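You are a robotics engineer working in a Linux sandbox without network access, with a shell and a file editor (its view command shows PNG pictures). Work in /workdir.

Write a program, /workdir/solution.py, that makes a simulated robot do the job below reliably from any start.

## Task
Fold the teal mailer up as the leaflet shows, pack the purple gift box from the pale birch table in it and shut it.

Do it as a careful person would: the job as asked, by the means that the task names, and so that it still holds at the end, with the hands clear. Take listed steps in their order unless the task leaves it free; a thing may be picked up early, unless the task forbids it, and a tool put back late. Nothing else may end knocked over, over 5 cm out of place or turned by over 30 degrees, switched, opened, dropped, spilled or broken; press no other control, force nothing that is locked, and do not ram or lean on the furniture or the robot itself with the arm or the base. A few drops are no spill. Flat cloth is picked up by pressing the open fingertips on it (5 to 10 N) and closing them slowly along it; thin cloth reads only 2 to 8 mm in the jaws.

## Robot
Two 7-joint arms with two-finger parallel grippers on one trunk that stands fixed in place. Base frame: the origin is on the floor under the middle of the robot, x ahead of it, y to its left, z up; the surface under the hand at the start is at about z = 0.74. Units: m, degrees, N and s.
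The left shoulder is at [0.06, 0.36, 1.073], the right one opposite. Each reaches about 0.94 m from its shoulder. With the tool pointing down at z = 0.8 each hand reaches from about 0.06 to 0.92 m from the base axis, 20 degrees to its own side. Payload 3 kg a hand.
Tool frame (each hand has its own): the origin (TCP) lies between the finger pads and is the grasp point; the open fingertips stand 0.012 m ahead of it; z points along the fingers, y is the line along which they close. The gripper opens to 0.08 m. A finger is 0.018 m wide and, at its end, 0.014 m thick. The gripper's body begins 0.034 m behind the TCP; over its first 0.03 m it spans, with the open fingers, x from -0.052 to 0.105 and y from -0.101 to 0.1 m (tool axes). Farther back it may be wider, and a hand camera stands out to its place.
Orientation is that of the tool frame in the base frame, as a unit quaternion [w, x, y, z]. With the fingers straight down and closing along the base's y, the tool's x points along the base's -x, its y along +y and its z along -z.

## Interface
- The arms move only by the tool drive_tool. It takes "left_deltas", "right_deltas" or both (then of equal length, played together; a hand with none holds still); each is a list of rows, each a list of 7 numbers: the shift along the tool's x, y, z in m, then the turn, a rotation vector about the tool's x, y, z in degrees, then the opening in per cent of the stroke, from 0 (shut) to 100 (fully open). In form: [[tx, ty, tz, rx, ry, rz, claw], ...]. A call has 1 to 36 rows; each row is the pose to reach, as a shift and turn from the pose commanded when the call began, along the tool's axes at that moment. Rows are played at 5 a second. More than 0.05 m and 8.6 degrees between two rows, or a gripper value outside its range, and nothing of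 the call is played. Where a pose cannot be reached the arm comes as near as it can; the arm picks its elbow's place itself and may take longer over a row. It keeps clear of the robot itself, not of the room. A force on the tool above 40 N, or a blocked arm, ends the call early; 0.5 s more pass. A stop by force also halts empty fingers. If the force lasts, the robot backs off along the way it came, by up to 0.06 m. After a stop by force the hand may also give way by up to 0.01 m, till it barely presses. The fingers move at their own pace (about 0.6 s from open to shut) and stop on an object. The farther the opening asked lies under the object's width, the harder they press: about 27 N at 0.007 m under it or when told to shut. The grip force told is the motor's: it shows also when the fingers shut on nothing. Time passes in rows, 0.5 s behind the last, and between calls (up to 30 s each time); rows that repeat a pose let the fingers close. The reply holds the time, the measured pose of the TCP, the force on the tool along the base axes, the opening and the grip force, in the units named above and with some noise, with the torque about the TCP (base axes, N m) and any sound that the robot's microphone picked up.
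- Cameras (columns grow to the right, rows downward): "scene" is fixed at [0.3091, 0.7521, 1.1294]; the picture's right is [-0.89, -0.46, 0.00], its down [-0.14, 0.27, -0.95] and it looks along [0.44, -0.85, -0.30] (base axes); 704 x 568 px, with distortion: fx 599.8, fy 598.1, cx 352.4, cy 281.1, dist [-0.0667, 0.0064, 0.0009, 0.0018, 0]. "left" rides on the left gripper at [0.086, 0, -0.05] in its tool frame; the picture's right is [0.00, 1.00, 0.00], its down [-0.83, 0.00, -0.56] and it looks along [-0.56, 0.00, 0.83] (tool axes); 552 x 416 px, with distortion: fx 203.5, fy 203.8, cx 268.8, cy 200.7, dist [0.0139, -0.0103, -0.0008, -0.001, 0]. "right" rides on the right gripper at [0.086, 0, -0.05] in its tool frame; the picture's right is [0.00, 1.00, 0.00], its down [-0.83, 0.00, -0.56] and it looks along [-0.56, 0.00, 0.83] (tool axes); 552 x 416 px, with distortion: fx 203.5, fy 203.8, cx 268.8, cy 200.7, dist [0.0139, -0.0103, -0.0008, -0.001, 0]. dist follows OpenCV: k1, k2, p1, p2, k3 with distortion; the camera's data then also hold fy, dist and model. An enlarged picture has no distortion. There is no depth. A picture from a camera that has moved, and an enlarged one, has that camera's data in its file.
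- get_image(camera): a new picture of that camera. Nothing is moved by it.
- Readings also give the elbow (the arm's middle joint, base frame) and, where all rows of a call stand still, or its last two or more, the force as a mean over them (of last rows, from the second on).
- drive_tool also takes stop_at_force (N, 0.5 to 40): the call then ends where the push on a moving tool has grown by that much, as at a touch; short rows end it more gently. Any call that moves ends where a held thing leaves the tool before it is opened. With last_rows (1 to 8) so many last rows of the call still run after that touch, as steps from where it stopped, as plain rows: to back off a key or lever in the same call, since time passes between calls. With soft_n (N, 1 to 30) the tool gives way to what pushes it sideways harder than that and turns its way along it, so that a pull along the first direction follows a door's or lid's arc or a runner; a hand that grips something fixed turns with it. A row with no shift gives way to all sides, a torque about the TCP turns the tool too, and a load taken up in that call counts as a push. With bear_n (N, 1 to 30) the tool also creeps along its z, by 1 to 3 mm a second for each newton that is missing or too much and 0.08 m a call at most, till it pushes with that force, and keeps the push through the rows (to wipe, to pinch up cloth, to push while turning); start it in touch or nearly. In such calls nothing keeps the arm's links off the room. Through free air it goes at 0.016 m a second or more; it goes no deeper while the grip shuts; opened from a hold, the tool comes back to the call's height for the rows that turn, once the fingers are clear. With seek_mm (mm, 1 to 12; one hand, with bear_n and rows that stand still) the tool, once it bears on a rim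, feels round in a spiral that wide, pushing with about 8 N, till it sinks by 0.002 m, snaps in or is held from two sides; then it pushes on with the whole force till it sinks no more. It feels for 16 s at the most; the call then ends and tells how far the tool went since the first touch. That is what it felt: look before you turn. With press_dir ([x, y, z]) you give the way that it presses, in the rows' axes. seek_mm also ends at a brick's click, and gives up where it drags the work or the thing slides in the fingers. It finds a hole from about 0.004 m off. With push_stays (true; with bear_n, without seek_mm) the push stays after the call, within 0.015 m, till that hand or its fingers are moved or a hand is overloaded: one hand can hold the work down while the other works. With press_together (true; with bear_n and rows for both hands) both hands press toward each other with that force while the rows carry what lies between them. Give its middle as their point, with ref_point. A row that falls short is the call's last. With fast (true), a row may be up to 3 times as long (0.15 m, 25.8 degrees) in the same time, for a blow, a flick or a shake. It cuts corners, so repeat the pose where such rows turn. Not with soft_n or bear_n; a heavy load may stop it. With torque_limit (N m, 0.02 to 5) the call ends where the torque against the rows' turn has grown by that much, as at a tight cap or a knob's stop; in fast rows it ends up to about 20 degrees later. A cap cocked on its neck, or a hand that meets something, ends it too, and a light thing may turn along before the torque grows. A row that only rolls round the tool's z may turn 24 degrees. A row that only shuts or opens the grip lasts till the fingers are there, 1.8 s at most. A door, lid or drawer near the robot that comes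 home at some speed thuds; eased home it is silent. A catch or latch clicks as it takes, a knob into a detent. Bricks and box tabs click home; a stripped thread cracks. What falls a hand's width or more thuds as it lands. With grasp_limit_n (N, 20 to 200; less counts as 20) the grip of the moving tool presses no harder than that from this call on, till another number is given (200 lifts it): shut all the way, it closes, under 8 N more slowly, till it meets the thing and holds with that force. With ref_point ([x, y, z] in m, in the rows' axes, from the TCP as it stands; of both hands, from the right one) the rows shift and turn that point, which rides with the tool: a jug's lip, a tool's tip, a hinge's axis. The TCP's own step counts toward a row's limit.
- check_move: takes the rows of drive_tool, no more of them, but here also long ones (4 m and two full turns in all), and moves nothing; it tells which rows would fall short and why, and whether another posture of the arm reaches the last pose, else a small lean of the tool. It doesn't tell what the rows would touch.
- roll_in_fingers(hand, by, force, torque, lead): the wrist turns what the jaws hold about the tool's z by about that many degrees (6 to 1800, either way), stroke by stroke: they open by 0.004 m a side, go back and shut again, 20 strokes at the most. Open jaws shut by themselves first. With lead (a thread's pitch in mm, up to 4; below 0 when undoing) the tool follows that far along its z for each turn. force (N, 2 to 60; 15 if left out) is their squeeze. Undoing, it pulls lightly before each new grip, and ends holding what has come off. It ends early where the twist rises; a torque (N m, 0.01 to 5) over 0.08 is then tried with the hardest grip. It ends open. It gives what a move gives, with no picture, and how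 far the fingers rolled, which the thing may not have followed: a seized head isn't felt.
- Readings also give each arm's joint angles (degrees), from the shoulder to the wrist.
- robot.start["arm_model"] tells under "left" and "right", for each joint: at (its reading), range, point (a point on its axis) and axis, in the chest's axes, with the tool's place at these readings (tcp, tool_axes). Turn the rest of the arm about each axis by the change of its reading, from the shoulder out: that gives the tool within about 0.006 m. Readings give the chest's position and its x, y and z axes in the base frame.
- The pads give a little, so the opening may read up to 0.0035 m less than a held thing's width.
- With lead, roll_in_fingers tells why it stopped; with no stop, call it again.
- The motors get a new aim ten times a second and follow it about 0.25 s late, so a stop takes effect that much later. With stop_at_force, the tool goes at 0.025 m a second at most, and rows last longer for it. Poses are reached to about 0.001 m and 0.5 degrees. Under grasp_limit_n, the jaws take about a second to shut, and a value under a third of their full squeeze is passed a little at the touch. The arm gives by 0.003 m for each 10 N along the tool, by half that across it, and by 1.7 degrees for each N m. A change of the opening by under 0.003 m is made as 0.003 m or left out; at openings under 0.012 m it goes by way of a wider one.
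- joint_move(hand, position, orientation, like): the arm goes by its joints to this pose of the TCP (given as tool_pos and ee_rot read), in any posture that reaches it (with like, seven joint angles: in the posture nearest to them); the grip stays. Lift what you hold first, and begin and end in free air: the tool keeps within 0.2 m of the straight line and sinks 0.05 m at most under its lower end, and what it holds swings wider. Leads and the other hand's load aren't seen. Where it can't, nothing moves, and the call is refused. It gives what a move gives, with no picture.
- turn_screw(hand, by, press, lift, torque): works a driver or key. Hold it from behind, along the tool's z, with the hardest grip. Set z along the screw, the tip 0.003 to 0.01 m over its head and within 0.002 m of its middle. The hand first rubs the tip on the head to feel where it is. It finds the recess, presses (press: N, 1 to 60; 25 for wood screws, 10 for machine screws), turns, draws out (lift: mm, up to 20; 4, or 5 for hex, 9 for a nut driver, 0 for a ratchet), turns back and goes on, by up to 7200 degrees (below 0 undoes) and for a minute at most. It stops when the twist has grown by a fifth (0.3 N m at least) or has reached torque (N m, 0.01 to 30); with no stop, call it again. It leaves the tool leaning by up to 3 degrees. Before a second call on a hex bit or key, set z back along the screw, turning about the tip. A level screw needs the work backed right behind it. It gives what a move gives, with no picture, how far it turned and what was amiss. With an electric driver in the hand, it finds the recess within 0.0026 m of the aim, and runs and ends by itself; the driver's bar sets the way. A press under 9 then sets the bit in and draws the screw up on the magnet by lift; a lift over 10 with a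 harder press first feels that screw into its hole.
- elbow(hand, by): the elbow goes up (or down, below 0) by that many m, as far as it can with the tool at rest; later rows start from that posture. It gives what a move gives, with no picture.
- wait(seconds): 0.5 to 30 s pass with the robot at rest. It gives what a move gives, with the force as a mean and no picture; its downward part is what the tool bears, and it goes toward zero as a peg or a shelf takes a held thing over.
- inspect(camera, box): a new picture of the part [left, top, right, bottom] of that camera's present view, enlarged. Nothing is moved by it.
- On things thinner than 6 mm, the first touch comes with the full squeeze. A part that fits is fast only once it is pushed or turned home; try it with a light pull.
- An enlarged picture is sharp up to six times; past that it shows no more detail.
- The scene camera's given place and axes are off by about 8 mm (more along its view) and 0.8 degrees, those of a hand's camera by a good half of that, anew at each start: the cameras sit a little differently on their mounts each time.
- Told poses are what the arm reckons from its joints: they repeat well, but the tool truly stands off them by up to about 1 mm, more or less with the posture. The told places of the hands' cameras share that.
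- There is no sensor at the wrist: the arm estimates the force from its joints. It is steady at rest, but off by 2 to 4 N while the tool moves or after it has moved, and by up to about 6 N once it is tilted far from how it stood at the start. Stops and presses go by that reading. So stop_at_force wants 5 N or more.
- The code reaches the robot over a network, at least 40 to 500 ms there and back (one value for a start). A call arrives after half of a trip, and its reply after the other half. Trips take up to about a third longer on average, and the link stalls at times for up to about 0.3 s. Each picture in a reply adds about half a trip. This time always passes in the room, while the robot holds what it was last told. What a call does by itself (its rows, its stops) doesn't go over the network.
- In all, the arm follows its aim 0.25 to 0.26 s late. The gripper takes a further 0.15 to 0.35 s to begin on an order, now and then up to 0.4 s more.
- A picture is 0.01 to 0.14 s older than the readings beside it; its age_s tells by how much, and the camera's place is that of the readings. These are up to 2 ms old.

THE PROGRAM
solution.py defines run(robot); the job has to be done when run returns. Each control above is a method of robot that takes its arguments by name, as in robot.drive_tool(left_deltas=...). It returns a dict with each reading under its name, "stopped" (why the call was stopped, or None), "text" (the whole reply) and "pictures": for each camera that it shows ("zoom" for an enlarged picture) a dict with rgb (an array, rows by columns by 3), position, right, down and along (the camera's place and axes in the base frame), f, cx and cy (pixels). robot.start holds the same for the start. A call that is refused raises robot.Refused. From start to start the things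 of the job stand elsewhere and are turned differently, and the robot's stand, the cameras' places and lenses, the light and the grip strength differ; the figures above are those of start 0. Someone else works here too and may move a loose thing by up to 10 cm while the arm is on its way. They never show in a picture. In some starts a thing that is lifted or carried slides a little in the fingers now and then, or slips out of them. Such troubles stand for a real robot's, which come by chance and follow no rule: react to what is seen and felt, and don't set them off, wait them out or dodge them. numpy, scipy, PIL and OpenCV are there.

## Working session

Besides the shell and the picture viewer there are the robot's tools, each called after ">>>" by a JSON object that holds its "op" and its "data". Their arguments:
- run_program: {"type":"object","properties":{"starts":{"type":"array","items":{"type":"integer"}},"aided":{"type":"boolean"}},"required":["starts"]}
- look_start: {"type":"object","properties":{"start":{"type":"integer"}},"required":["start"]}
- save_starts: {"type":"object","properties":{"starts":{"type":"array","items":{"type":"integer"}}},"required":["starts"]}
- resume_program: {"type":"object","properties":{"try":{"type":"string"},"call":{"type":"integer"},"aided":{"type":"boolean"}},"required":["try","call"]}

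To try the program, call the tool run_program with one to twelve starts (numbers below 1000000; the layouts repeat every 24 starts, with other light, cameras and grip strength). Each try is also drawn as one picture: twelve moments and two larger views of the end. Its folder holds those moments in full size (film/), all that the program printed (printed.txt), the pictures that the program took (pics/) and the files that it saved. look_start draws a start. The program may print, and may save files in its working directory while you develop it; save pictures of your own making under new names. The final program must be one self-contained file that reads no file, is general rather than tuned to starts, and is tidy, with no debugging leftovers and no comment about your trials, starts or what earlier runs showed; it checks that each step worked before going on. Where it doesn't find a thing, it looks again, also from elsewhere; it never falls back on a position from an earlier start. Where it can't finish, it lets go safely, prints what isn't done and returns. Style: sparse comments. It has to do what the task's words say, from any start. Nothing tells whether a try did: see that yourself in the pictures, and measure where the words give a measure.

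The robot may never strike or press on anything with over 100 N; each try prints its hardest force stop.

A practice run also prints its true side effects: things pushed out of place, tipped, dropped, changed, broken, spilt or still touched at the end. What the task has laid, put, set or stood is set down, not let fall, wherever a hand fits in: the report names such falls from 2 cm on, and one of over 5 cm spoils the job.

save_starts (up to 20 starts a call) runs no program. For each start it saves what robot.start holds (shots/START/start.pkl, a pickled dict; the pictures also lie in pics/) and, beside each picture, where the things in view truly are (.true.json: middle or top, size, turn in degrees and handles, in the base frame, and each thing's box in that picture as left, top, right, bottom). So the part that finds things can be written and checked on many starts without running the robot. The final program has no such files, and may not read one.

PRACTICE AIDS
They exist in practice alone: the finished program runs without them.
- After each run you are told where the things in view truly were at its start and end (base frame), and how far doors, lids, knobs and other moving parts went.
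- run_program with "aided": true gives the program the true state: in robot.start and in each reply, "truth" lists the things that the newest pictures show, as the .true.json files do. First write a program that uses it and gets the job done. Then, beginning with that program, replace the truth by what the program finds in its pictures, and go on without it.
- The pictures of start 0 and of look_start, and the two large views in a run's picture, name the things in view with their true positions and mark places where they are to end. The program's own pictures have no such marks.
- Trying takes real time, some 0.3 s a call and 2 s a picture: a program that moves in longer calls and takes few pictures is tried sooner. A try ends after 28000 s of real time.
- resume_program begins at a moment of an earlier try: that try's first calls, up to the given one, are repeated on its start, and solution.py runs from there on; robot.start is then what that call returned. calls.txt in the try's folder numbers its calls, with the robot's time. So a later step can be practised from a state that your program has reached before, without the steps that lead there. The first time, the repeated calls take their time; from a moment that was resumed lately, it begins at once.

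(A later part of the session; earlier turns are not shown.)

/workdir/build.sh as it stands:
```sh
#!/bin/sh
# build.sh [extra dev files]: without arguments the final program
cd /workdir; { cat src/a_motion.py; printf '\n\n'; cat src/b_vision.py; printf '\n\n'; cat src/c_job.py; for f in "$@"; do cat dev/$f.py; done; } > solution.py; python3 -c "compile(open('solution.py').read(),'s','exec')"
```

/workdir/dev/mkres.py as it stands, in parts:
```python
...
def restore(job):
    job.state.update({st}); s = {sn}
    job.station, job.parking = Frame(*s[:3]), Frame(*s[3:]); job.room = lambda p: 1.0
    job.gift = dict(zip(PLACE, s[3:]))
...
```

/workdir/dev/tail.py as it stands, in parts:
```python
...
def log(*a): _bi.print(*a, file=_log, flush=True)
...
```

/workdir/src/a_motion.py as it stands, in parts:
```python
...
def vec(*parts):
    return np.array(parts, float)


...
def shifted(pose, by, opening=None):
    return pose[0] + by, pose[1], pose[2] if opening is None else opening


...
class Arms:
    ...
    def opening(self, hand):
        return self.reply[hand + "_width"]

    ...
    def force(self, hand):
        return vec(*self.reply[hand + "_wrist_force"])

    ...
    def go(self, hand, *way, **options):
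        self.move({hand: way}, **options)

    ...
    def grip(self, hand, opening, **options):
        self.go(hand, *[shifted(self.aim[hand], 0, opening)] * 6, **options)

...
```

```bash
cd /workdir; sed -n 1,470p src/c_job.py
```

```text
# Hand poses, in the mailer's frame.
def on_card(x, y, tool, opening=0.0):
    return touching(vec(x, y, CARD), tool, OUTER_TIP, opening)


def on_side_wall(side, x, y, z, tool, opening=0.0):
    return touching(vec(side * x, y, z), tool, Z * TIP, opening)


def behind(hinge, out, angle, radius, tool, part=INNER_TIP):
    """A part of the hand against the underside of a flap that is raised by an angle."""
    return touching(hinge + swing(out, Z, angle) * radius + swing(out, Z, angle - 90) * CARD / 2, tool, part)


def lifting(hinge, out, angle, length, lean):
    """The finger's flank lifts a flap by its edge, until the fingertip can take over."""
    tool = leaning(out, lean)
    if angle + lean > 90:
        return behind(hinge, out, angle, length - 0.008, tool)
    return touching(hinge + swing(out, Z, angle) * length + tool[:, 2] * 0.008, tool, INNER_TIP)


def behind_ear(side, end, wall, angle, height, gap=0.0):
    out, back = X * side, Y * end
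    inward = swing(back, Z, wall + 90)
    point = (out * 0.0835 + back * BASE_Y + Z * CARD / 2 + swing(back, Z, wall) * height
             + swing(out, inward, angle) * 0.036 + swing(out, inward, angle - 90) * (CARD / 2 + gap))
    heading = np.clip(angle - 25, -10, 85 if end > 0 else 65)
    tool = leaning(swing(out, -back, heading), 22)
    return touching(point, tool, INNER_TIP + Y * FINGER * np.sign(tool[:, 1] @ swing(out, -back, heading + 90)))


def astride(side, x, z, lean, opening):
    return vec(side * x, -0.005, z), axes(swing(X * side, Z, 270 - lean), -Y), opening


def rolling(side, wall, roll, lean, radius=0.036, opening=0.03):
    """The inner finger of an open hand on the side flap, whose end is rolled over the outer wall."""
    flap = wall + roll
    steps = ((wall, WALL), (wall + roll / 2, 0.0047), (flap, radius), (flap - 90, CARD / 2), (270 - lean, -TIP),
             (-lean, opening / 2 + (FINGER if flap + lean <= 180 else 0)))
    x, _, z = vec(BASE_X, 0, CARD / 2) + sum(swing(X, Z, angle) * length for angle, length in steps)
    return astride(side, x, z, lean, opening)


def rolling_up(side, wall):
    """From a flap that is raised but still straight to an upright wall with its end rolled over."""
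    return ([rolling(side, angle, 0, 30) for angle in np.linspace(wall, 90, 12)]
            + [rolling(side, 90, roll, np.interp(roll, [0, 70], [30, 15])) for roll in np.linspace(0, 74, 11)]
            + [rolling(side, 90, roll, np.interp(roll, [76, 130], [15, 0]), np.interp(roll, [76, 115], [0.0225, 0.026]))
               for roll in np.linspace(76, 116, 8)])


def righting(side):
    """The same for a flap that has sprung back half rolled: the outer finger pushes its corner."""
    def at(wall, lean, opening):
        x, _, z = X * (BASE_X + CARD / 2) + swing(X, Z, wall) * WALL - swing(X, Z, -lean) * opening / 2
        return astride(side, x, z + 0.003, lean, opening)

    return ([at(wall, 28, 0.08) for wall in np.linspace(35, 90, 10)]
            + [at(90, 28, opening) for opening in np.linspace(0.08, 0.031, 9)]
            + [at(90, lean, 0.031) for lean in np.linspace(28, 4, 7)])


def closing_wall(side):
    """The jaws close on the double wall while the inner finger slides down it."""
    poses = []
    for t in np.linspace(0, 1, 14):
        roll, lean, radius = 122 + 52 * t, 2 - 12 * t, 0.028 + 0.008 * t
        poses.append(rolling(side, 90, roll, lean, radius, min(0.03, 0.0065 + radius * sin(roll) - 0.018 * sin(lean))))
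    return poses


def bearing(side, z, opening, tilt=0):
    """Astride the double wall and tipped, so that the palm meets its top before the fingers meet the base."""
    return vec(side * 0.0833, 0, z), turn(-Y * side * tilt) @ turn(X * 22) @ axes(-Z, -Y), opening


def over_base(x, y, z, opening=0.0):
    return vec(x, y, z), axes(-Z, X), opening


def lid_way(angle):
    """The direction of a lid that is tipped from upright towards the front."""
    return swing(Z, -Y, angle)


def behind_lid(point, lean, opening):
    """The tip of the rear finger's pad at a point."""
    return touching(point + lid_way(lean + 90) * opening / 2, axes(-lid_way(lean), X), Z * TIP, opening)


class LidFlap:
    """A wing or the tuck flap, folded between the jaws: the rear finger pushes it over onto the lid."""

    def __init__(self, hand, hinge, out, inward, length, tool):
        self.hand, self.hinge, self.out, self.inward, self.length, self.tool = hand, hinge, out, inward, length, tool

    def jaws(self, along, pad, opening=0.034):
        return touching(self.hinge + self.out * along + self.inward * (pad - opening / 2), self.tool, OUTER_TIP, opening)

    def bending(self, most):
        poses = []
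        for angle in np.linspace(95, most, 10):
            radius = self.length - np.interp(angle, [90, 150], [0.011, 0.008])
            pad = radius * sin(angle) + CARD / 2
            poses.append(self.jaws(radius * cos(angle), pad, pad + np.interp(angle, [100, 140], [0.0095, 0.002])))
        return poses

    def flattened(self):
        return self.jaws(0.006 - self.length, CARD, 0)

    def leaving(self, along):
        return [self.jaws(along, 0.037, 0.04), self.jaws(along + 0.02, 0.046, 0.048), self.jaws(0.035, 0.046, 0.048)]


def wing_flap(side, lid):
    out, up = X * side, lid_way(lid)
    return LidFlap(HANDS[side], LID_HINGE + out * LID_X + up * 0.047, out, lid_way(lid + 90), WING, axes(-swing(up, out, 66), -out))


def tuck_flap():
    return LidFlap("right", LID_HINGE + Z * LID_LENGTH - X * 0.015, Z, -Y, TUCK, axes(-swing(Z, X, 15), X))


OVERVIEWS = [(0.52, 0.26), (0.6, 0.34), (0.44, 0.2)]
FROM_FRONT = vec(-0.02, 0.02, 0.28), leaning(-X, 20), 0.08
FROM_SIDE = vec(0.04, 0.16, 0.135), leaning(Y, 25), 0.08
RESTING = {"front": 84, "back": 77}
BLANK_MIDDLE = vec(0, 0.05, 0)
DRAG_SPOTS = [vec(side * x, y, CARD) for side in HANDS for x, y in (
    (0.155, 0), (0.11, 0), (0.105, 0.072), (0.105, -0.072), (0.045, -0.07),
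    (0.08, 0.155), (0.035, 0.205), (0.04, 0.1), (0.02, 0.03))]
DRAG_TOOLS = {hand: [turn(-Y * lean) @ leaning(-Y * side, 8.5) for lean in (0, 15)] for side, hand in HANDS.items()}


class Job:
    def __init__(self, robot):
        self.robot, self.arms = robot, Arms(robot)
        self.start_views = {hand: View(robot.start["pictures"][hand], hand, self.arms.aim[hand]) for hand in HANDS.values()}
        self.state = dict.fromkeys(CREASES, 0.0)
        self.gift = self.room = self.station = self.parking = None

    @property
    def box(self):
        return frame_of(self.state)

    @property
    def lid(self):
        return self.state["back"] + self.state["lid"] - 90

    @property
    def viewpoints(self):
        return {hand: self.station.pose((vec(0.04, -side * 0.25, 0.3), leaning(swing(-X, -Y * side, 60), 20), 0.08))
                for side, hand in HANDS.items()}

    # Looking

    def view(self, hand, points=None):
        """A picture from a hand's camera, enlarged on some points if there are any."""
        pose, start = self.arms.measured(hand), self.start_views[hand]
        if points is None:
            return View(self.robot.get_image(camera=hand)["pictures"][hand], hand, pose)
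        pixels = start.project(start.tcp + (points - pose[0]) @ pose[1] @ start.tool.T, self.state)
        size = start.size * min(1, ((np.ptp(pixels, axis=0) + 36) / start.size).max())
        corner = np.clip((pixels.min(0) + pixels.max(0) - size) / 2, 0, start.size - size)
        box = [int(value) for value in (*corner, *(corner + size))]
        return View(self.robot.inspect(camera=hand, box=box)["pictures"]["zoom"], hand, pose)

    def views(self, points=None):
        return [self.view(hand, points) for hand in HANDS.values()]

    def overview(self, ahead, aside):
        """Pictures of the whole table, taken with the fingers straight down."""
        self.arms.retire({hand: (vec(ahead, 0.04 - side * aside, TABLE + 0.29), axes(-Z, -X), 0.0) for side, hand in HANDS.items()})
        return self.views()

    def find(self, views, faces, colour, area, state, shade=0.0):
        """Search the table for a thing by its colour, which may be weaker by some shade at its outline; None if it is not there."""
        plan, tracker = Plan(views, state), Tracker(faces, lambda rgb: colour(rgb) + shade, views)
        middle = corners_of(faces({**state, "x": 0, "y": 0, "yaw": 0})).mean(0)
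        guesses = [{**state, **dict(zip(PLACE, (*(patch.mean(0) - turn(Z * yaw) @ middle)[:2], yaw)))}
                   for patch in plan.patches(plan.share(lambda rgb: colour(rgb) > 0) > 0.4, area)[:2] for yaw in range(0, 360, 10)]
        if not guesses:
            return None
        found = [tracker.search(guess, {"x": 0.01, "y": 0.01, "yaw": 5}) for guess in sorted(guesses, key=tracker.overlap)[-3:]]
        return tracker.refine(max(found, key=tracker.overlap), {"x": 0.02, "y": 0.02, "yaw": 10})

    def survey(self):
        """Find the blank, the gift and the table's edge, and choose where to work."""
        views = []
        for place in OVERVIEWS:
            views += self.overview(*place)
            plan, blank = Plan(views, self.state), self.find(views, mailer_faces, tealness, 0.015, self.state)
            self.look_for_gift(views)
            edge = blank and plan.near_edge(frame_of(blank).point(BLANK_MIDDLE)[0])
            if edge and self.gift:
                break
        else:
            raise Unfinished("the mailer, the gift box or the table's edge was not found")
        self.state, self.room = blank, plan.room(edge)
        self.station = max((edge.child(0, y, 0) for y in np.arange(0, 0.17, 0.01)),
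                           key=lambda frame: min(self.room(frame.point(vec(0.1, 0.05, 0))), 0.21))
        self.parking = max((self.station.child(0.075, y, -90) for y in np.arange(-0.38, -0.3, 0.01)),
                           key=lambda frame: min(self.room(frame.origin), 0.08))

    def calibrate(self):
        """Learn how the cameras sit on the hands from several views of the flat blank, then measure the edge again."""
        outline, views, wide = corners_of(mailer_faces(self.state)), [], []
        for side, hand in HANDS.items():
            for yaw in (115, 60, 0):
                towards = swing(-X, -Y * side, yaw)
                self.arms.go(hand, (self.box.point(BLANK_MIDDLE) + towards * 0.08 - Y * side * 0.08 + Z * 0.25,
                                    axes(-Z, towards), 0.08))
                views.append(self.view(hand, outline))
            wide.append(self.view(hand))
            self.arms.retire(self.viewpoints)
        mounts = {key: spread for keys in MOUNT.values() for key, spread in zip(keys, [0.005] * 3 + [0.7] * 3)}
        tracker = Tracker(mailer_faces, tealness, views + self.views(outline))
        self.state = tracker.refine(self.state, {"x": 0.01, "y": 0.01, "yaw": 2, **mounts})
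        edge = Plan(wide, self.state).near_edge(self.station.origin[0] + 0.03)
        if edge:
            self.station = edge.child(0, edge.local(self.station.origin)[1], 0)

    def look(self, expected, vantage):
        """Measure the mailer again after a step that should have changed it as expected, but may have done so only in part."""
        try:
            self.arms.retire(self.viewpoints)
        except Setback:
            self.back_off()
            self.arms.retire(self.viewpoints)
        guesses = [{**self.state, **{key: value + (self.state[key] - value) * t for key, value in expected.items()}}
                   for t in (0, 0.45, 1)]
        for place in (None, *OVERVIEWS[:2]):
            if place:
                views = self.overview(*place)
                guesses = [self.find(views, mailer_faces, tealness, 0.008, guess) or guess for guess in guesses]
                self.arms.retire(self.viewpoints)
            outline = corners_of([face for guess in guesses for face in mailer_faces(guess)])
            views = self.views(outline)
            if vantage:
                self.arms.go("left", self.station.pose(vantage))
                views.append(self.view("left", outline))
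                self.arms.retire(self.viewpoints)
            state, cover = fit_mailer(views, guesses, expected)
            if cover > 0.85:
                self.state = state
                return
        raise Unfinished("the mailer was lost from sight")

    def look_for_gift(self, views):
        self.gift = self.find(views, gift_faces, purpleness, 0.0015, self.state, 0.05)

    # Common moves

    def play(self, hand, poses, **options):
        self.arms.go(hand, *map(self.box.pose, poses), **options)

    def reach(self, hand, pose):
        self.arms.go(hand, *self.arms.over_to(hand, self.box.pose(pose)))

    def hold(self, hand, pose, depth):
        self.reach(hand, shifted(pose, Z * 0.005))
        self.play(hand, [shifted(pose, -Z * depth)], step=0.002)
        if self.arms.force(hand)[2] < 3:
            raise Setback("the holding hand met nothing")

    def hold_wall(self, side, depth=0.007):
        self.hold(HANDS[side], on_side_wall(side, 0.088, -0.015, 0.0462, leaning(vec(side, -0.3, 0), 38)), depth)

    def draw_back(self, hand):
        pose = self.arms.aim[hand]
        self.arms.go(hand, shifted(pose, pose[1][:, 2] * -0.05), step=0.01)

    def holds_gift(self):
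        return self.arms.gripping("right") and abs(self.arms.opening("right") - GIFT[1]) < 0.006

    def back_off(self):
        """Put down what is held, let go and draw both hands back along their fingers."""
        if self.holds_gift():
            with suppress(Setback, self.robot.Refused):
                self.arms.go("right", shifted(self.arms.aim["right"], Z * (TABLE + 0.017 - self.arms.aim["right"][0][2])),
                             step=0.005, stop_at_force=10)
        for hand in reversed(HANDS.values()):
            with suppress(Setback, self.robot.Refused):
                if self.arms.aim[hand][0][2] < TRAVEL_Z - 0.02:
                    if self.arms.opening(hand) > 0.001:
                        self.arms.grip(hand, min(0.08, self.arms.opening(hand) + 0.012), grasp_limit_n=200)
                    self.draw_back(hand)

    def achieve(self, what, step, expected, done, tries=3, vantage=None):
        """Repeat a step until the pictures show that it worked."""
        for attempt in range(tries):
            try:
                foreseen = step(attempt)
            except Setback as setback:
                print(f"Setback while trying to {what}: {setback}")
                self.back_off()
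                foreseen = None
            self.look(foreseen or expected, vantage)
            if done():
                return
        raise Unfinished(f"could not {what}")

    def fold(self, what, step, angles, vantage=None):
        """A folding step: each crease has its usual angle and, if it is to be checked, the least that will do."""
        self.achieve(what, step, {crease: angle[0] for crease, angle in angles.items()},
                     lambda: all(self.state[crease] > angle[-1] for crease, angle in angles.items() if len(angle) > 1),
                     vantage=vantage)

    # Moving things about

    def stroke(self, contacts, middle, shift, spin, depth=0.003):
        """Drag what lies under the fingertips; each hand's contact is a point and the tool's axes."""
        def at(hand, t, height):
            point, tool = contacts[hand]
            return standing(middle + shift * t + turn(Z * spin * t) @ (point - middle) + Z * height, tool)

        self.arms.move({hand: self.arms.over_to(hand, at(hand, 0, 0.004)) for hand in contacts})
        self.arms.move({hand: [at(hand, 0, -depth)] for hand in contacts}, step=0.002)
        count = int((norm(shift) + 0.003 * abs(spin)) / 0.008) + 1
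        self.arms.move({hand: [at(hand, t, -depth) for t in np.arange(1, count + 1) / count] for hand in contacts})

    def drag_tracks(self, hand, middle, shift, spin):
        """The points on the blank that a hand can follow over the table, as their start, middle and end, each with a tool."""
        for spot in DRAG_SPOTS:
            track = np.array([middle + shift * t + turn(Z * spin * t) @ (self.box.point(spot) - middle) for t in (0, 0.5, 1)])
            tools = [tool for tool in DRAG_TOOLS[hand] if all(within_reach(hand, standing(point, tool)) for point in track)]
            if tools and self.station.local(track)[:, 0].min() > 0.02:
                yield track, tools[0]

    def drag_contacts(self, middle, shift, spin):
        """Where the hands press for a stroke: far apart, or with one hand alone if there is no turn to make."""
        tracks = {hand: list(self.drag_tracks(hand, middle, shift, spin)) for hand in HANDS.values()}
        pairs = [{"left": (left[0], left_tool), "right": (right[0], right_tool)} for left, left_tool in tracks["left"]
                 for right, right_tool in tracks["right"] if (left - right)[:, 1].min() > 0.17]
        if pairs or spin:
            return max(pairs, default=None,
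                       key=lambda p: norm(p["left"][0] - p["right"][0]) - norm(p["left"][0] + p["right"][0] - 2 * middle))
        spot, hand, tool = min(((track[0], hand, tool) for hand in tracks for track, tool in tracks[hand]),
                               key=lambda one: norm(one[0] - middle - shift * 0.4), default=[None] * 3)
        return hand and {hand: (spot, tool)}

    def drag_blank(self, goal):
        """One stroke towards the goal; large turns are made well on the table. Returns the place that it should lead to."""
        middle, spin = self.box.point(BLANK_MIDDLE), wrap(goal.yaw - self.box.yaw)
        shift = goal.point(BLANK_MIDDLE) - middle
        if abs(spin) > 20:
            shift += goal.axes[:, 0] * 0.07
            spin *= norm(shift) < 0.05
        shift, spin = shift * min(1.12, 0.1 / norm(shift)), np.clip(spin * 1.2, -42, 42)
        for shift, spin in ((shift, spin), (shift * 0.6, spin * 0.6), (shift * 0.35, spin * 0.35), (shift, 0), (shift * 0.5, 0)):
            contacts = self.drag_contacts(middle, shift, spin)
            if contacts:
                self.stroke(contacts, middle, shift, spin)
                yaw = self.box.yaw + 0.83 * spin
                return dict(zip(PLACE, (*(middle + 0.88 * shift - turn(Z * yaw) @ BLANK_MIDDLE)[:2], yaw)))
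        raise Unfinished("the blank is out of reach")

    def is_at(self, goal, tolerance=0.005):
        return abs(wrap(goal.yaw - self.box.yaw)) < 2.5 and norm(goal.local(self.box.origin) * vec(1, 0.4, 0)) < tolerance

    def place_blank(self, tolerance):
        """Bring the blank to the edge, so that a finger can get under the overhanging ends of its flaps."""
        goal = self.station.child(0.025, 0, 0)
        if not self.is_at(goal, tolerance):
            self.achieve("bring the blank to the table's edge", lambda _: self.drag_blank(goal), {},
                         lambda: self.is_at(goal, tolerance), 20)

    def carry(self, depth, yaw):
        """Move the mailer by its front wall."""
        goal = self.station.child(depth, 0, yaw)
        grip = vec(0.03, -0.052, 0.027), axes(-Z, -X), 0.036

        def step(_):
            self.reach("left", grip)
            self.arms.grip("left", 0)
            lifted = shifted(grip, Z * 0.002, 0)
            self.arms.go("left", self.box.pose(lifted), goal.pose(lifted), goal.pose(shifted(grip, 0, 0)),
                         step=0.015, twist=6, carrying=True)
            self.arms.grip("left", grip[2])

        if not self.is_at(goal):
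            place = (*goal.origin[:2], self.box.yaw + wrap(goal.yaw - self.box.yaw))
            self.achieve("move the mailer", step, dict(zip(PLACE, place)), lambda: self.is_at(goal))

    def gift_grasp(self, gift, height, opening):
        along = gift.axes[:, 0] * np.sign(gift.axes[:, 0] @ vec(-0.3, -1, 0))
        return gift.origin + Z * height, axes(-Z, along), opening

    def drag_gift(self, gift):
        """Draw a gift that lies too far off towards the right arm, by the near part of its top."""
        contacts = []
        for hand in reversed(HANDS.values()):
            near = (SHOULDERS[hand] - gift.origin) * (X + Y)
            spot = np.clip(gift.local(gift.origin + near * 0.03), 0.012 - GIFT / 2, GIFT / 2 - 0.012)
            top = gift.point(vec(*spot[:2], GIFT[2]))
            contacts += [(max(stretch(hand, standing(top, leaning(near, lean))), 0.69), hand, top, leaning(near, lean))
                         for lean in (20, 32)]
        _, hand, top, tool = min(contacts, key=lambda contact: contact[0])
        way = (SHOULDERS["right"] - gift.origin) * vec(1, 0.5, 0)
        self.stroke({hand: (top, tool)}, top, way / norm(way) * 0.07, 0, 0.002)

    def take_gift(self, height):
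        """Grip the gift across its width; it is looked at again from just above, as it may have been moved.

        Returns how far from its middle it is held, where something else leaves no room for a finger.
        """
        hovering = False
        for attempt in range(8):
            if not self.gift:
                self.look_for_gift(self.overview(*OVERVIEWS[attempt % 3]))
                hovering = False
                continue
            gift = frame_of(self.gift)
            grasp = self.gift_grasp(gift, height, 0.07)
            if not within_reach("right", grasp):
                self.drag_gift(gift)
                self.gift = None
                continue
            hover = shifted(grasp, Z * (0.065 - height))
            self.arms.go("right", *([hover] * 2 if hovering else self.arms.over_to("right", hover)))
            self.look_for_gift([self.view("right")])
            hovering = True
            seen = self.gift and frame_of(self.gift)
            if seen and norm(seen.origin - gift.origin) < 0.008 and abs(wrap(seen.yaw - gift.yaw, 180)) < 8:
                break
        else:
            raise Unfinished("the gift box was not found")
        spots = [frame_of(self.gift).child(along, 0, 0) for along in (0, -0.01, 0.01, -0.02, 0.02)]
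        spot = max(spots, key=lambda frame: min(0.025, *(self.room(frame.point(Y * side * 0.042)) for side in HANDS)))
        grasp, self.gift = self.gift_grasp(spot, height, 0.07), None
        self.arms.go("right", shifted(grasp, Z * 0.025), grasp, step=0.01, stop_at_force=10)
        self.arms.grip("right", 0, grasp_limit_n=20)
        if not self.holds_gift():
            raise Setback("the gift box is not in the fingers")
        return (spot.origin - spots[0].origin) @ grasp[1][:, 0]

    def set_gift_down(self, pose, opening):
        try:
            self.arms.go("right", pose, step=0.005, stop_at_force=12, carrying=True)
        except Setback:
            if self.arms.aim["right"][0][2] > pose[0][2] + 0.012:
                raise
        self.arms.grip("right", opening, grasp_limit_n=200)

    def park_gift(self, _):
        goal = self.gift_grasp(self.parking, 0.017, 0)
        goal = shifted(goal, goal[1][:, 0] * self.take_gift(0.017))
        self.arms.go("right", shifted(self.arms.aim["right"], Z * 0.03), shifted(goal, Z * 0.03), step=0.02, carrying=True)
        self.set_gift_down(goal, 0.07)
        self.arms.go("right", shifted(goal, Z * 0.05, 0.078))
        self.look_for_gift([self.view("right")])

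    def gift_parked(self):
        return bool(self.gift) and norm(frame_of(self.gift).origin - self.parking.origin) < 0.03

    # Folding

    def fold_front(self, attempt):
        hinge = vec(-0.055, -BASE_Y, CARD / 2)
        arc = [lifting(hinge, -Y, angle, WALL, np.interp(angle, [20, 60], [25, 10]))
               for angle in np.linspace(0, 143 + 6 * attempt, 25)]
        self.hold("left", on_card(0.03, 0.035, leaning(Y, 20), 0.05), 0.006)
        self.reach("right", shifted(arc[0], vec(0, -0.02, -0.004)))
        self.play("right", [shifted(arc[0], vec(0, -0.002, -0.004))], step=0.003)
        self.play("right", arc)
        self.arms.pause(SET_TIME)
        self.play("right", arc[:10:-2])
```

```bash
cd /workdir; sed -n 470,703p src/c_job.py
```

```text
    def fold_back(self, attempt):
        """Lift the lid by its far edge, then push the back wall over with the heel of the hand and the fingertips."""
        hinge, tool = vec(-0.06, BASE_Y, CARD / 2), leaning(Y, 45)
        lift = [lifting(hinge + X * 0.01, Y, angle, 0.181, 25)
                for angle in (*np.linspace(0, 15, 6), *np.linspace(20, 95, 16), *np.linspace(88, 30, 7))]
        heel = [behind(hinge, Y, angle, 0.108, tool, HEEL) for angle in np.linspace(35, 80, 12)]
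        tips = [behind(hinge, Y, angle, 0.038, tool) for angle in np.linspace(82, 144 + 6 * attempt, 17)]
        self.hold("right", on_card(0.03, -0.02, leaning(-Y, 20), 0.05), 0.006)
        self.reach("left", shifted(lift[0], vec(0, 0.02, -0.004)))
        self.play("left", [shifted(lift[0], vec(0, 0.002, -0.004))], step=0.003)
        self.play("left", lift)
        self.play("left", [shifted(lift[-1], Y * 0.05), shifted(heel[0], Y * 0.09), shifted(heel[0], Y * 0.03)], step=0.02)
        self.play("left", heel + tips, step=0.012)
        self.arms.pause(SET_TIME)
        clear = behind(hinge, Y, 68, 0.038, tool)
        self.play("left", tips[::-2] + [clear, shifted(clear, vec(0, 0.08, 0.02)), shifted(clear, vec(0, 0.2, 0.12))])
        self.play("right", [shifted(on_card(0.03, -0.02, leaning(-Y, 20), 0.05), vec(0, y, z))
                            for y, z in ((0, 0.03), (-0.02, 0.08), (-0.1, 0.15))])

    def fold_ears(self, side, attempt):
        hand, out, most = HANDS[side], X * side, 143 + 6 * attempt
        self.hold(HANDS[-side], on_card(-side * 0.15, 0, leaning(-out, 10), 0.05), 0.004)
        for end, name in ((-1, "front"), (1, "back")):
            wall = (self.state[name] + RESTING[name]) / 2 + 1
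            start = behind_ear(side, end, wall, -8, 0.021, 0.004)
            above = shifted(start, out * 0.04 + Z * 0.07)
            if end < 0:
                self.reach(hand, above)
            self.play(hand, [above, shifted(start, out * 0.015 + Z * 0.02), start])
            self.play(hand, [behind_ear(side, end, wall, angle, np.interp(angle, [95, 155], [0.021, 0.0105]))
                             for angle in np.linspace(-8, most, 27)])
            self.arms.pause(SET_TIME)
            back = [behind_ear(side, end, wall, angle, 0.013) for angle in np.linspace(most, 95, 6)]
            self.play(hand, back + [shifted(back[-1], out * 0.012 + Z * 0.035), shifted(back[-1], out * 0.04 + Z * 0.08)],
                      step=0.02)

    def raise_side(self, side, _):
        hand, out, tool = HANDS[side], X * side, leaning(vec(side, -0.15, 0), 40)
        arc = [behind(vec(side * BASE_X, -0.043, CARD / 2), out, angle, np.interp(angle, [0, 90], [0.082, 0.087]), tool)
               for angle in (*np.linspace(-11, 96, 25), *np.linspace(90, 30, 9))]
        self.hold(HANDS[-side], (vec(-side * 0.04, -0.002, CARD + TIP), axes(-Z, -Y), 0.0176), 0.004)
        self.reach(hand, shifted(arc[0], out * 0.03))
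        self.play(hand, arc + [shifted(arc[-1], out * 0.04)])

    def roll_side(self, side, _):
        """Roll the side flap over the ears and press its tab home."""
        hand, other = HANDS[side], HANDS[-side]
        if self.state[other + " outer"] > UPRIGHT:
            self.hold_wall(-side, 0.0045)
        else:
            # Dragging the other two ears together pulls the front and back walls upright.
            tool = leaning(-X * side, 35)
            self.reach(other, on_side_wall(-side, 0.0865, 0, 0.056, tool, 0.08))
            self.play(other, [on_side_wall(-side, 0.0865, 0, 0.046, tool, 0.08)], step=0.002)
            self.play(other, [on_side_wall(-side, 0.0865, 0, 0.045 - 0.007 * t, tool, 0.077 - 0.023 * t)
                              for t in np.linspace(0, 1, 8)])
        half_rolled = self.state[hand + " top"] + self.state[hand + " inner"] > 75
        way = righting(side) if half_rolled else rolling_up(side, min(33, self.state[hand + " outer"] - 10))
        self.reach(hand, shifted(way[0], X * side * 0.025))
        self.play(hand, way)
        self.press_tab(side)

    def press_tab(self, side):
        """Squeeze the double wall till its tab stands over the slot, and bear on its top till it clicks."""
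        hand, clicks = HANDS[side], self.arms.clicks
        stages = [stage for low in (0.0145, 0.0115, 0.0095)
                  for stage in ((0.026, 0.0065), (low, 0.0065), (0.026, 0.013, 6), (low, 0.013, 6), (0.026, 0.013))]
        with suppress(Setback):
            self.play(hand, closing_wall(side) + [bearing(side, 0.026, 0.013)], twist=4)
        for stage in stages:
            if self.arms.clicks == clicks:
                with suppress(Setback):
                    self.play(hand, [bearing(side, *stage)] * 4, step=0.0025)
        clear = bearing(side, 0.032, 0.03)
        self.play(hand, [clear] * 5)
        if self.arms.clicks == clicks:
            # A wall that is not fast falls open at a light pull, which the pictures will show.
            self.play(hand, [shifted(clear, X * side * 0.022), shifted(clear, vec(side * 0.03, 0, 0.03), 0.07)], step=0.004)

    def bend_wings(self, _):
        """Give both wings a first bend, so that they fold the right way when they are squeezed."""
        up, inward = lid_way(self.lid), lid_way(self.lid + 90)

        def pinch(side, angle, opening, radius=0.028):
            way = swing(X * side, inward, angle)
            return self.box.pose((LID_HINGE + X * side * LID_X + up * 0.062 + way * radius,
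                                  axes(-swing(up, way, 75), -way), opening))

        def both(steps, **options):
            self.arms.move({hand: [pinch(side, *step) for step in steps] for side, hand in HANDS.items()}, **options)

        self.arms.move({hand: self.arms.over_to(hand, pinch(side, 0, 0.04, 0.07)) for side, hand in HANDS.items()})
        both([(0, 0.04)] * 2 + [(0, 0)] * 5, step=0.015)
        both([(angle, 0) for angle in (*np.linspace(0, 52, 10), *np.linspace(45, 25, 4))]
             + [(25, 0.02)] * 4 + [(25, 0.02, 0.07), (0, 0.04, 0.07)], step=0.015)

    def squeeze_wing(self, side):
        flap = wing_flap(side, self.lid)
        self.hold_wall(-side)
        self.reach(flap.hand, flap.jaws(0.06, 0.003))
        self.play(flap.hand, [flap.jaws(0.04, 0.003)])
        places = (0.029, 0.004), (0.021, 0.015), (0.012, 0.0215), (0.001, 0.0245)
        self.play(flap.hand, [flap.jaws(*place) for place in places], step=0.0035)
        self.play(flap.hand, flap.bending(150) + [flap.flattened()] * 6)
        return flap

    def fold_right_wing(self, _):
        flap = self.squeeze_wing(1)
        self.play("right", flap.leaving(-0.029), step=0.005)

    def fold_left_wing_and_tuck(self, _):
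        """The left hand keeps its wing squeezed onto the lid and so holds the lid upright for the tuck flap.

        That flap is left some spring, with which it will press on the front wall and keep the lid shut.
        """
        self.squeeze_wing(-1)
        self.arms.retire({"right": self.viewpoints["right"]})
        self.play("left", [wing_flap(-1, lid).flattened() for lid in np.linspace(self.lid, 0, 9)])
        tuck = tuck_flap()
        self.reach("right", tuck.jaws(0.058, -0.0245))
        self.play("right", [tuck.jaws(0.028, -0.0245)])
        places = (0.028, -0.0175), (0.028, 0.004), (0.0195, 0.02), (0.008, 0.0275), (0, 0.0265)
        self.play("right", [tuck.jaws(*place) for place in places], step=0.004)
        self.play("right", tuck.bending(122))
        self.arms.pause(SET_TIME / 2)
        self.play("right", tuck.leaving(-0.016), step=0.005)
        self.play("left", wing_flap(-1, 0).leaving(-0.029), step=0.005)

    def open_lid(self, _):
        """The gripper's body comes in under the tuck flap and presses the lid far back, to clear the way for the gift."""
        self.hold_wall(-1)
        self.reach("right", over_base(0, -0.1, 0.078))
        self.play("right", [over_base(0, 0.015, 0.078), over_base(0, 0.015, 0.018)], step=0.008)
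        self.arms.pause(SET_TIME)
        self.play("right", [over_base(0, 0, 0.065), over_base(0, -0.09, 0.088)], step=0.008)

    def bring_gift(self):
        """The gift comes in over the side wall, with the gripper's body passing in front of the wing."""
        ahead = min(0, (LID_HINGE + lid_way(self.lid) * 0.083 + lid_way(self.lid + 90) * WING)[1] - 0.106)
        middle = self.take_gift(0.019)
        way = [over_base(middle + x, y, z)
               for x, y, z in ((0.2, ahead, 0.05), (0.145, ahead, 0.085), (0.03, ahead, 0.085), (0, 0, 0.08), (0, 0, 0.05))]
        self.arms.go("right", shifted(self.arms.aim["right"], Z * 0.03), *map(self.box.pose, way), step=0.02, carrying=True)
        self.set_gift_down(self.box.pose(over_base(middle, 0, 0.025)), 0.0545)

    def slide_gift(self, x, y):
        """Push a slipped gift off the wall that it may lean on, then drag it by its top to the middle or clear of the wall."""
        over, top = WALL + TIP + 0.005, GIFT[2] + TIP
        inwards = (0.125, y, over), (0.069, y, over), (min(x, 0.03), y, top), (0, 0, top)
        outwards = (0.04, y, over), (0.098, y, over), (0.135, y, top - CARD), (0.17, y, top - CARD)
        way = [over_base(*place) for place in (inwards if x < BASE_X else outwards)]
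        self.reach("right", shifted(way[0], Z * 0.025))
        self.play("right", way, step=0.004, stop_at_force=20)

    def pack(self, _):
        self.hold_wall(-1)
        place = self.box.local(frame_of(self.gift or self.state).origin)[:2]
        if self.gift and (np.abs(place) < (0.14, 0.05)).all():
            self.slide_gift(*place)
        else:
            self.bring_gift()
        x, opening = self.box.local(self.arms.aim["right"][0])[0], self.arms.aim["right"][2]
        self.play("right", [over_base(x, y, z, opening) for y, z in ((0, 0.068), (-0.04, 0.08), (-0.09, 0.088))], step=0.008)

    def gift_packed(self):
        """Whether the gift lies in the mailer and leaves room for the wings and the tuck flap."""
        self.look_for_gift(self.views())
        return bool(self.gift) and (np.abs(self.box.local(corners_of(gift_faces(self.gift)))) < (0.072, 0.043, 1)).all()

    def close(self, _):
        """The rear finger swings the lid over while the front finger guides the tuck flap in behind the front wall."""
        hinge = LID_HINGE + X * 0.02

        def on_lid(angle, radius=0.07):
            overhang = (LID_LENGTH - radius) * np.tan(np.radians(max(-angle, 0)))
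            return hinge + lid_way(angle) * radius + lid_way(angle - 90) * (CARD / 2 + overhang)

        def guiding(angle, tuck, radius):
            on_tuck = hinge + lid_way(angle) * LID_LENGTH + lid_way(angle + tuck) * radius + lid_way(angle + tuck - 90) * CARD / 2
            span = on_tuck - on_lid(angle)
            return behind_lid(on_lid(angle), np.degrees(np.arctan2(-span[2], -span[1])), norm(span))

        self.hold_wall(-1)
        # While the lid leans back, only its very edge is pushed, so that the palm stays above the tuck flap.
        swinging = [behind_lid(on_lid(angle, np.interp(angle, [-40, -10, 10, 45], [0.098, 0.092, 0.088, 0.07])),
                               np.interp(angle, [-45, -10, 30, 60], [10, 0, 0, -14]), 0.075)
                    for angle in np.linspace(self.lid, 60, 28)]
        self.reach("right", shifted(swinging[0], Y * 0.012))
        self.play("right", swinging)
        way = [guiding(60, 35, 0.026)] * 4 + [guiding(np.interp(tuck, [60, 110], [60, 62]), tuck, 0.026)
                                              for tuck in np.linspace(35, 110, 19)]
        self.play("right", way + [guiding(62 + 11 * t, 108, 0.026 - 0.007 * t) for t in np.linspace(0, 1, 8)])
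        self.play("right", [behind_lid(on_lid(73 + 7 * t), 22 - 22 * t, 0.03 + 0.03 * t) for t in np.linspace(0, 1, 8)])
        self.draw_back("left")
        self.play("right", [behind_lid(on_lid(angle), 0, 0.06) for angle in np.linspace(81, 94, 12)])
        self.arms.pause(SET_TIME)

    def run(self):
        self.survey()
        if not self.gift_parked():
            self.achieve("put the gift box aside", self.park_gift, {}, self.gift_parked, 4)
        self.place_blank(0.012)
        self.calibrate()
        self.place_blank(0.004)
        self.fold("raise the front wall", self.fold_front, {"front": (RESTING["front"], 70)})
        self.fold("raise the back wall", self.fold_back, {"back": (RESTING["back"], 66), "lid": (-23,)})
        self.carry(0.06, -90)
        for side, hand in HANDS.items():
            self.fold(f"fold the {hand} ears", partial(self.fold_ears, side),
                      {f"{hand} front ear": (84, 62), f"{hand} back ear": (84, 62)})
        for side, hand in reversed(HANDS.items()):
            self.carry(0.03, -90 - 7 * side)
            self.fold(f"raise the {hand} side", partial(self.raise_side, side), {hand + " outer": (42, 28)})
            self.fold(f"lock the {hand} side", partial(self.roll_side, side),
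                      {hand + " outer": (89, UPRIGHT), **dict.fromkeys(side_creases(hand), (89,))}, FROM_FRONT)
        self.carry(np.clip(0.66 - self.station.origin[0], 0.045, 0.1), -90)
        self.fold("bend the wings", self.bend_wings, {"left wing": (23, 10), "right wing": (23, 10)}, FROM_FRONT)
        self.fold("fold the right wing", self.fold_right_wing, {"right wing": (94, 78)}, FROM_FRONT)
        self.fold("fold the left wing and the tuck flap", self.fold_left_wing_and_tuck,
                  {"left wing": (103, 78), "tuck": (72, 48), "lid": (-7,)}, FROM_FRONT)
        self.achieve("open the lid wide", self.open_lid, {"lid": -45, "tuck": 57}, lambda: self.lid < -25)
        self.achieve("pack the gift box", self.pack, {"tuck": 57}, self.gift_packed, 5)
        self.fold("shut the lid", self.close, {"lid": (90, 86), "tuck": (90,)}, FROM_SIDE)


def run(robot):
    job = Job(robot)
    try:
        job.run()
        print("Done: the mailer is folded, packed and shut.")
    except (Unfinished, Setback, robot.Refused) as problem:
        print(f"Not finished: {problem}.")
        job.back_off()
```

```bash
cd /workdir; cat dev/tail.py; ls runs | tail -20; cat dev/sub.py
```

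```text
# ---- development harness ----
import pickle as _pk, builtins as _bi, traceback as _tb
np.set_printoptions(precision=4, suppress=True, linewidth=220)
_log = open("log.txt", "w")
def log(*a): _bi.print(*a, file=_log, flush=True)
class Logged:
    def __init__(s, robot):
        s.r, s.start, s.Refused, s.n, s.truth, s.t = robot, robot.start, robot.Refused, 0, {}, 0
    def __getattr__(s, name):
        def call(**kw):
            r = getattr(s.r, name)(**kw); s.n += 1; s.t = r.get("time_s", s.t)
            for t in r.get("truth") or []:
                key = t["name"].replace("teal mailer ", "")
                if key == "gift box" and t["yaw"] in (3.0, 5.0): key = "other"
                if "pictures" in r and r["pictures"]: s.truth[key] = t
            if name in ("drive_tool", "joint_move", "wait"):
                hs = [h for h in HANDS.values() if name == "wait" or h + "_deltas" in kw or kw.get("hand") == h]
                extra = [l for l in r["text"].split("\n") if not l.startswith(("left_", "right_", "time_s", "chest", "left joints", "right joints", "stops so far"))]
                log(f"#{s.n} t={s.t} {name[:5]} n={len(kw.get(hs[0] + '_deltas', []))}", *[f"{h[0]} p={vec(*r[h + '_tool_pos'])} F={r[h + '_wrist_force']} w={r[h + '_width']} g={r[h + '_finger_force']} q={np.round(r[h + '_joint angles']).astype(int)}" for h in hs], " | ".join(extra)[:300])
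            return r
        return call
NAMES = {"front": "front wall", "back": "back wall", "lid": "lid", "tuck": "tuck flap"}
for _h in HANDS.values():
    NAMES.update({f"{_h} {a}": f"{_h} {b}" for a, b in (("front ear",) * 2, ("back ear",) * 2, ("wing", "lid wing"), ("outer", "outer wall"), ("top", "wall top"), ("inner", "inner wall"))})
def abbr(k): return "".join(w[0] for w in k.split()) if " " in k else k[:3]
class Dev(Job):
    count = 0
    def view(s, hand, points=None):
        v = Job.view(s, hand, points); s.__dict__.setdefault("seen", []).append(v); return v
    def true_state(s):
        T = s.robot.truth; d = {k: T[n]["now"] for k, n in NAMES.items() if n in T}
        if "teal mailer" in T: m = T["teal mailer"]; d.update(x=m["centre"][0], y=m["centre"][1], yaw=m["yaw"])
        return d
    def true_gift(s):
        g = s.robot.truth.get("gift box"); return g and dict(x=g["centre"][0], y=g["centre"][1], yaw=g["yaw"], lift=g["centre"][2] - 0.7505)
    def record(s, kind, prior, expected=None):
        s.count += 1
        views = [{**v.__dict__, "rgb": v.raw} for v in s.__dict__.pop("seen", [])]
        for v in views: v.pop("raw")
        if SAVE: _pk.dump(dict(kind=kind, step=s.__dict__.get("what"), prior=prior, expected=expected, got=dict(s.state), gift=s.gift, truth=s.true_state(), true_gift=s.true_gift(), views=views, station=s.station and (*s.station.origin[:2], s.station.yaw)), open(f"obs{s.count:02d}.pkl", "wb"))
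    def compare(s, tag):
        T = s.true_state()
        if "x" not in T: return log("  ", tag, "est", {abbr(k): round(float(v), 3) for k, v in s.state.items() if "camera" not in k and abs(v) > 1e-4})
        log(f"   {tag} obs{s.count:02d} {'/'.join('%.2f' % c for c in COVERS)} true=({T['x']},{T['y']},{T['yaw']}) err=({1000*(s.state['x']-T['x']):.1f},{1000*(s.state['y']-T['y']):.1f},{wrap(s.state['yaw']-T['yaw']):.1f})",
            *[f"{abbr(k)}={T[k]:.0f}/{s.state[k]:.0f}" for k in CREASES if k in T and max(abs(T[k]), abs(s.state[k])) > 2])
        if TRUTH:
            if abs(wrap(s.state["yaw"] - T["yaw"])) < 0.5: T.pop("yaw")
            s.state.update(T)
    def survey(s):
        s.robot.truth.clear(); Job.survey(s); s.record("survey", {}); s.compare("survey")
        o = s.robot.truth.get("other"); log("   station", s.station.origin, s.station.yaw, "true edge", o and o["centre"][0] - 0.21, "parking", s.parking.origin, "gift", s.gift, s.true_gift())
    def calibrate(s):
        p = dict(s.state); s.robot.truth.clear(); Job.calibrate(s); s.record("calibrate", p); s.compare("calibrate")
        log("   station", s.station.origin, s.station.yaw, "mount", vec(*[s.state[k] for h in MOUNT for k in MOUNT[h]]))
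    def look(s, expected, vantage):
        p = dict(s.state); s.robot.truth.clear(); COVERS.clear()
        try: Job.look(s, expected, vantage)
        except Unfinished: s.record("look", p, expected); s.compare("LOST"); raise
        if s.robot.truth and any(k in CREASES and k not in s.true_state() for k in [*expected, "lid"][:3]) and any(k in CREASES for k in expected):
            P = corners_of(mailer_faces(s.state))[22:40].mean(0); v = s.start_views["left"]; pose = s.arms.measured("left")
            u = np.clip(v.project(v.tcp + (P - pose[0]) @ pose[1] @ v.tool.T, {}), 30, 380)
            s.robot.inspect(camera="left", box=[int(u[0]) - 16, int(u[1]) - 12, int(u[0]) + 16, int(u[1]) + 12])
        if s.robot.truth and s.state["right outer"] > 70 and "back" not in s.true_state():
            v = s.start_views["left"]; pose = s.arms.measured("left")
            for P in (vec(0, 0.051, 0.025), vec(0, -0.051, 0.025)):
                u = np.clip(v.project(v.tcp + (s.box.point(P) - pose[0]) @ pose[1] @ v.tool.T, {}), 30, 380)
                s.robot.inspect(camera="left", box=[int(u[0]) - 12, int(u[1]) - 9, int(u[0]) + 12, int(u[1]) + 9])
        s.record("look", p, expected); s.compare("look")
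    def look_for_gift(s, views):
        Job.look_for_gift(s, views); s.record("gift", dict(s.state)); T = s.true_gift()
        log(f"   gift obs{s.count:02d}", s.gift and vec(*[s.gift[k] for k in PLACE]), "true", T)
        if TRUTH: s.gift = T
    def play(s, hand, poses, **o):
        c0 = s.arms.clicks; Job.play(s, hand, poses, **o); r = s.arms.clicks > c0
        if PROBE and s.what.startswith("lock") and hand in s.what and abs(poses[-1][1][1, 2]) > 0.3:
            s.robot.truth.clear(); s.robot.get_image(camera=hand); T = s.true_state()
            if hand + " inner" not in T or hand + " top" not in T: s.robot.get_image(camera="scene"); T = s.true_state()
            o, t, i = (T.get(f"{hand} {k}", np.nan) for k in ("outer", "top", "inner"))
            e = swing(X, Z, o) * 44.1 + swing(X, Z, o + t) * 4.7 + swing(X, Z, o + t + i) * 43.1 + Z
            log(f"   probe {hand[0]} z={poses[-1][0][2]} o={poses[-1][2]} {'CLICK' * r} F={s.arms.force(hand)} z={s.arms.measured(hand)[0][2]-TABLE:.4f} w={s.arms.opening(hand)} o/t/i={o}/{t}/{i} end=({e[0]:.1f},{e[2]:.1f}) fr={T.get('front')} ba={T.get('back')}")
    def achieve(s, what, *a, **k):
        s.what = what; log(f"== {what} (call {s.robot.n}, t={s.robot.t})", "STATE", {k: round(float(v), 5) for k, v in s.state.items() if abs(v) > 1e-6}, "STATION", [round(float(v), 5) for f in (s.station, s.parking) for v in (*f.origin[:2], f.yaw)])
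        Job.achieve(s, what, *a, **k)
_view_init = View.__init__
def _keep_raw(s, picture, hand, pose): _view_init(s, picture, hand, pose); s.raw = np.uint8(picture["rgb"]); s.opening = pose[2]
View.__init__ = _keep_raw
COVERS, _fit = [], fit_mailer
def fit_mailer(*a):
    r = _fit(*a); COVERS.append(r[1]); return r
def run(robot):
    if "left" not in robot.start.get("pictures", {}) or "right" not in robot.start["pictures"]:
        pics = {h: robot.get_image(camera=h)["pictures"][h] for h in HANDS.values()}
        robot.start.update(robot.wait(seconds=0.5)); robot.start["pictures"] = pics
    job = Dev(Logged(robot))
    try:
        main(job); print("Done", job.robot.n, job.robot.t)
    except (Unfinished, Setback, robot.Refused) as problem:
        print(f"Not finished: {problem}.", job.robot.n); job.back_off()
    except Exception:
        print(_tb.format_exc()[-900:])
def main(job): job.run()
TRUTH, SAVE, PROBE = False, True, False
083_start22
084_start22
085_start22
086_start25
086_start30
086_start32
086_start39
087_start24
087_start26
087_start27
087_start28
087_start29
087_start33
087_start34
087_start35
087_start36
087_start37
088_start24
089_start24
090_start24
def sub(path, old, new):
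    s=open(path).read(); assert s.count(old)==1,(path,old,s.count(old)); open(path,'w').write(s.replace(old,new))
def between(path, a, b, new):
    s=open(path).read(); i=s.index(a); j=s.index(b,i); open(path,'w').write(s[:i]+new+s[j:])
A,B,C,T='/workdir/src/a_motion.py','/workdir/src/b_vision.py','/workdir/src/c_job.py','/workdir/dev/tail.py'
```

```bash
cd /workdir; grep -n "^CARD\|CARD =" src/*.py; grep "probe" runs/090_start24/log.txt | tail -22; cat > dev/x.py <<'EOF'
def main(job):
    restore(job)
    A = job.arms; rng = np.random.default_rng(1)
    A.aim["left"] = A.commanded["left"] = shifted(A.aim["left"], 0, 0.036)
    home = A.aim["left"]; count = {}
    modes = [(0.002, 200), (0.002, 20), (0.0012, 20), (0.003, 200)]
    for n in range(240):
        mode = modes[n % 4]
        p = shifted(home, vec(rng.uniform(-0.002, 0.002), rng.uniform(-0.003, 0.003), rng.uniform(0, 0.005)))
        try:
            A.go("left", p); A.grip("left", mode[0], grasp_limit_n=mode[1]); w, g = A.opening("left"), A.reply["left_finger_force"]
            A.go("left", shifted(p, Z * 0.002, mode[0]), shifted(p, 0, mode[0]), carrying=True)
            A.grip("left", 0.036, grasp_limit_n=200); f0 = A.force("left")[2]
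            A.go("left", *[shifted(p, -Z * 0.004)] * 2); f = A.force("left")[2] - f0
            if f > 4:
                A.go("left", *[shifted(p, -Z * 0.012)] * 3, step=0.002); log("   probe CAUGHT", n, mode, w, g, f, "after wipe", A.force("left")[2])
            count.setdefault(mode, []).append((w, g, f > 4))
        except Setback as s: log("   probe setback", n, s)
    for m in count: log("   probe", m, np.mean(count[m], 0), np.min(count[m], 0))
EOF
./build.sh tail res x
```

```text
src/b_vision.py:2:BASE_X, BASE_Y, WALL, CARD = 0.0857, 0.051, 0.0441, 0.002
   probe CAUGHT 0 0 0.0015 28.2 8.2 after wipe 27.9
   probe CAUGHT 4 0 0.0018 28.1 7.800000000000001 after wipe 24.9
   probe CAUGHT 32 0 0.0015 28.3 7.0 after wipe 1.9
   probe CAUGHT 60 0 0.0015 28.6 9.1 after wipe 1.1
   probe CAUGHT 76 0 0.0018 28.1 8.700000000000001 after wipe 23.5
   probe CAUGHT 80 0 0.0015 28.2 6.1 after wipe 1.5
   probe CAUGHT 84 0 0.0018 27.8 9.0 after wipe 26.8
   probe CAUGHT 86 0 0.0018 28.5 8.700000000000001 after wipe 25.9
   probe CAUGHT 88 0 0.0018 28.2 8.1 after wipe 28.5
   probe CAUGHT 93 1 0.0015 16.9 6.7 after wipe 22.8
   probe CAUGHT 94 0 0.0015 27.8 9.1 after wipe 0.0
   probe CAUGHT 104 0 0.0018 27.9 9.799999999999999 after wipe 29.1
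   probe CAUGHT 109 1 0.0018 16.8 6.6 after wipe 1.2
   probe CAUGHT 128 0 0.0015 28.6 8.0 after wipe 0.7
   probe CAUGHT 143 1 0.0018 16.9 8.899999999999999 after wipe 0.6
   probe CAUGHT 146 0 0.0018 27.9 6.6000000000000005 after wipe 0.7
   probe CAUGHT 152 0 0.0018 28.0 7.4 after wipe 30.8
   probe 0 [ 0.0019 28.0525  0.175 ] [ 0.0015 27.2     0.    ]
   probe 1 [ 0.0019 16.9175  0.0375] [ 0.0015 16.2     0.    ]
```

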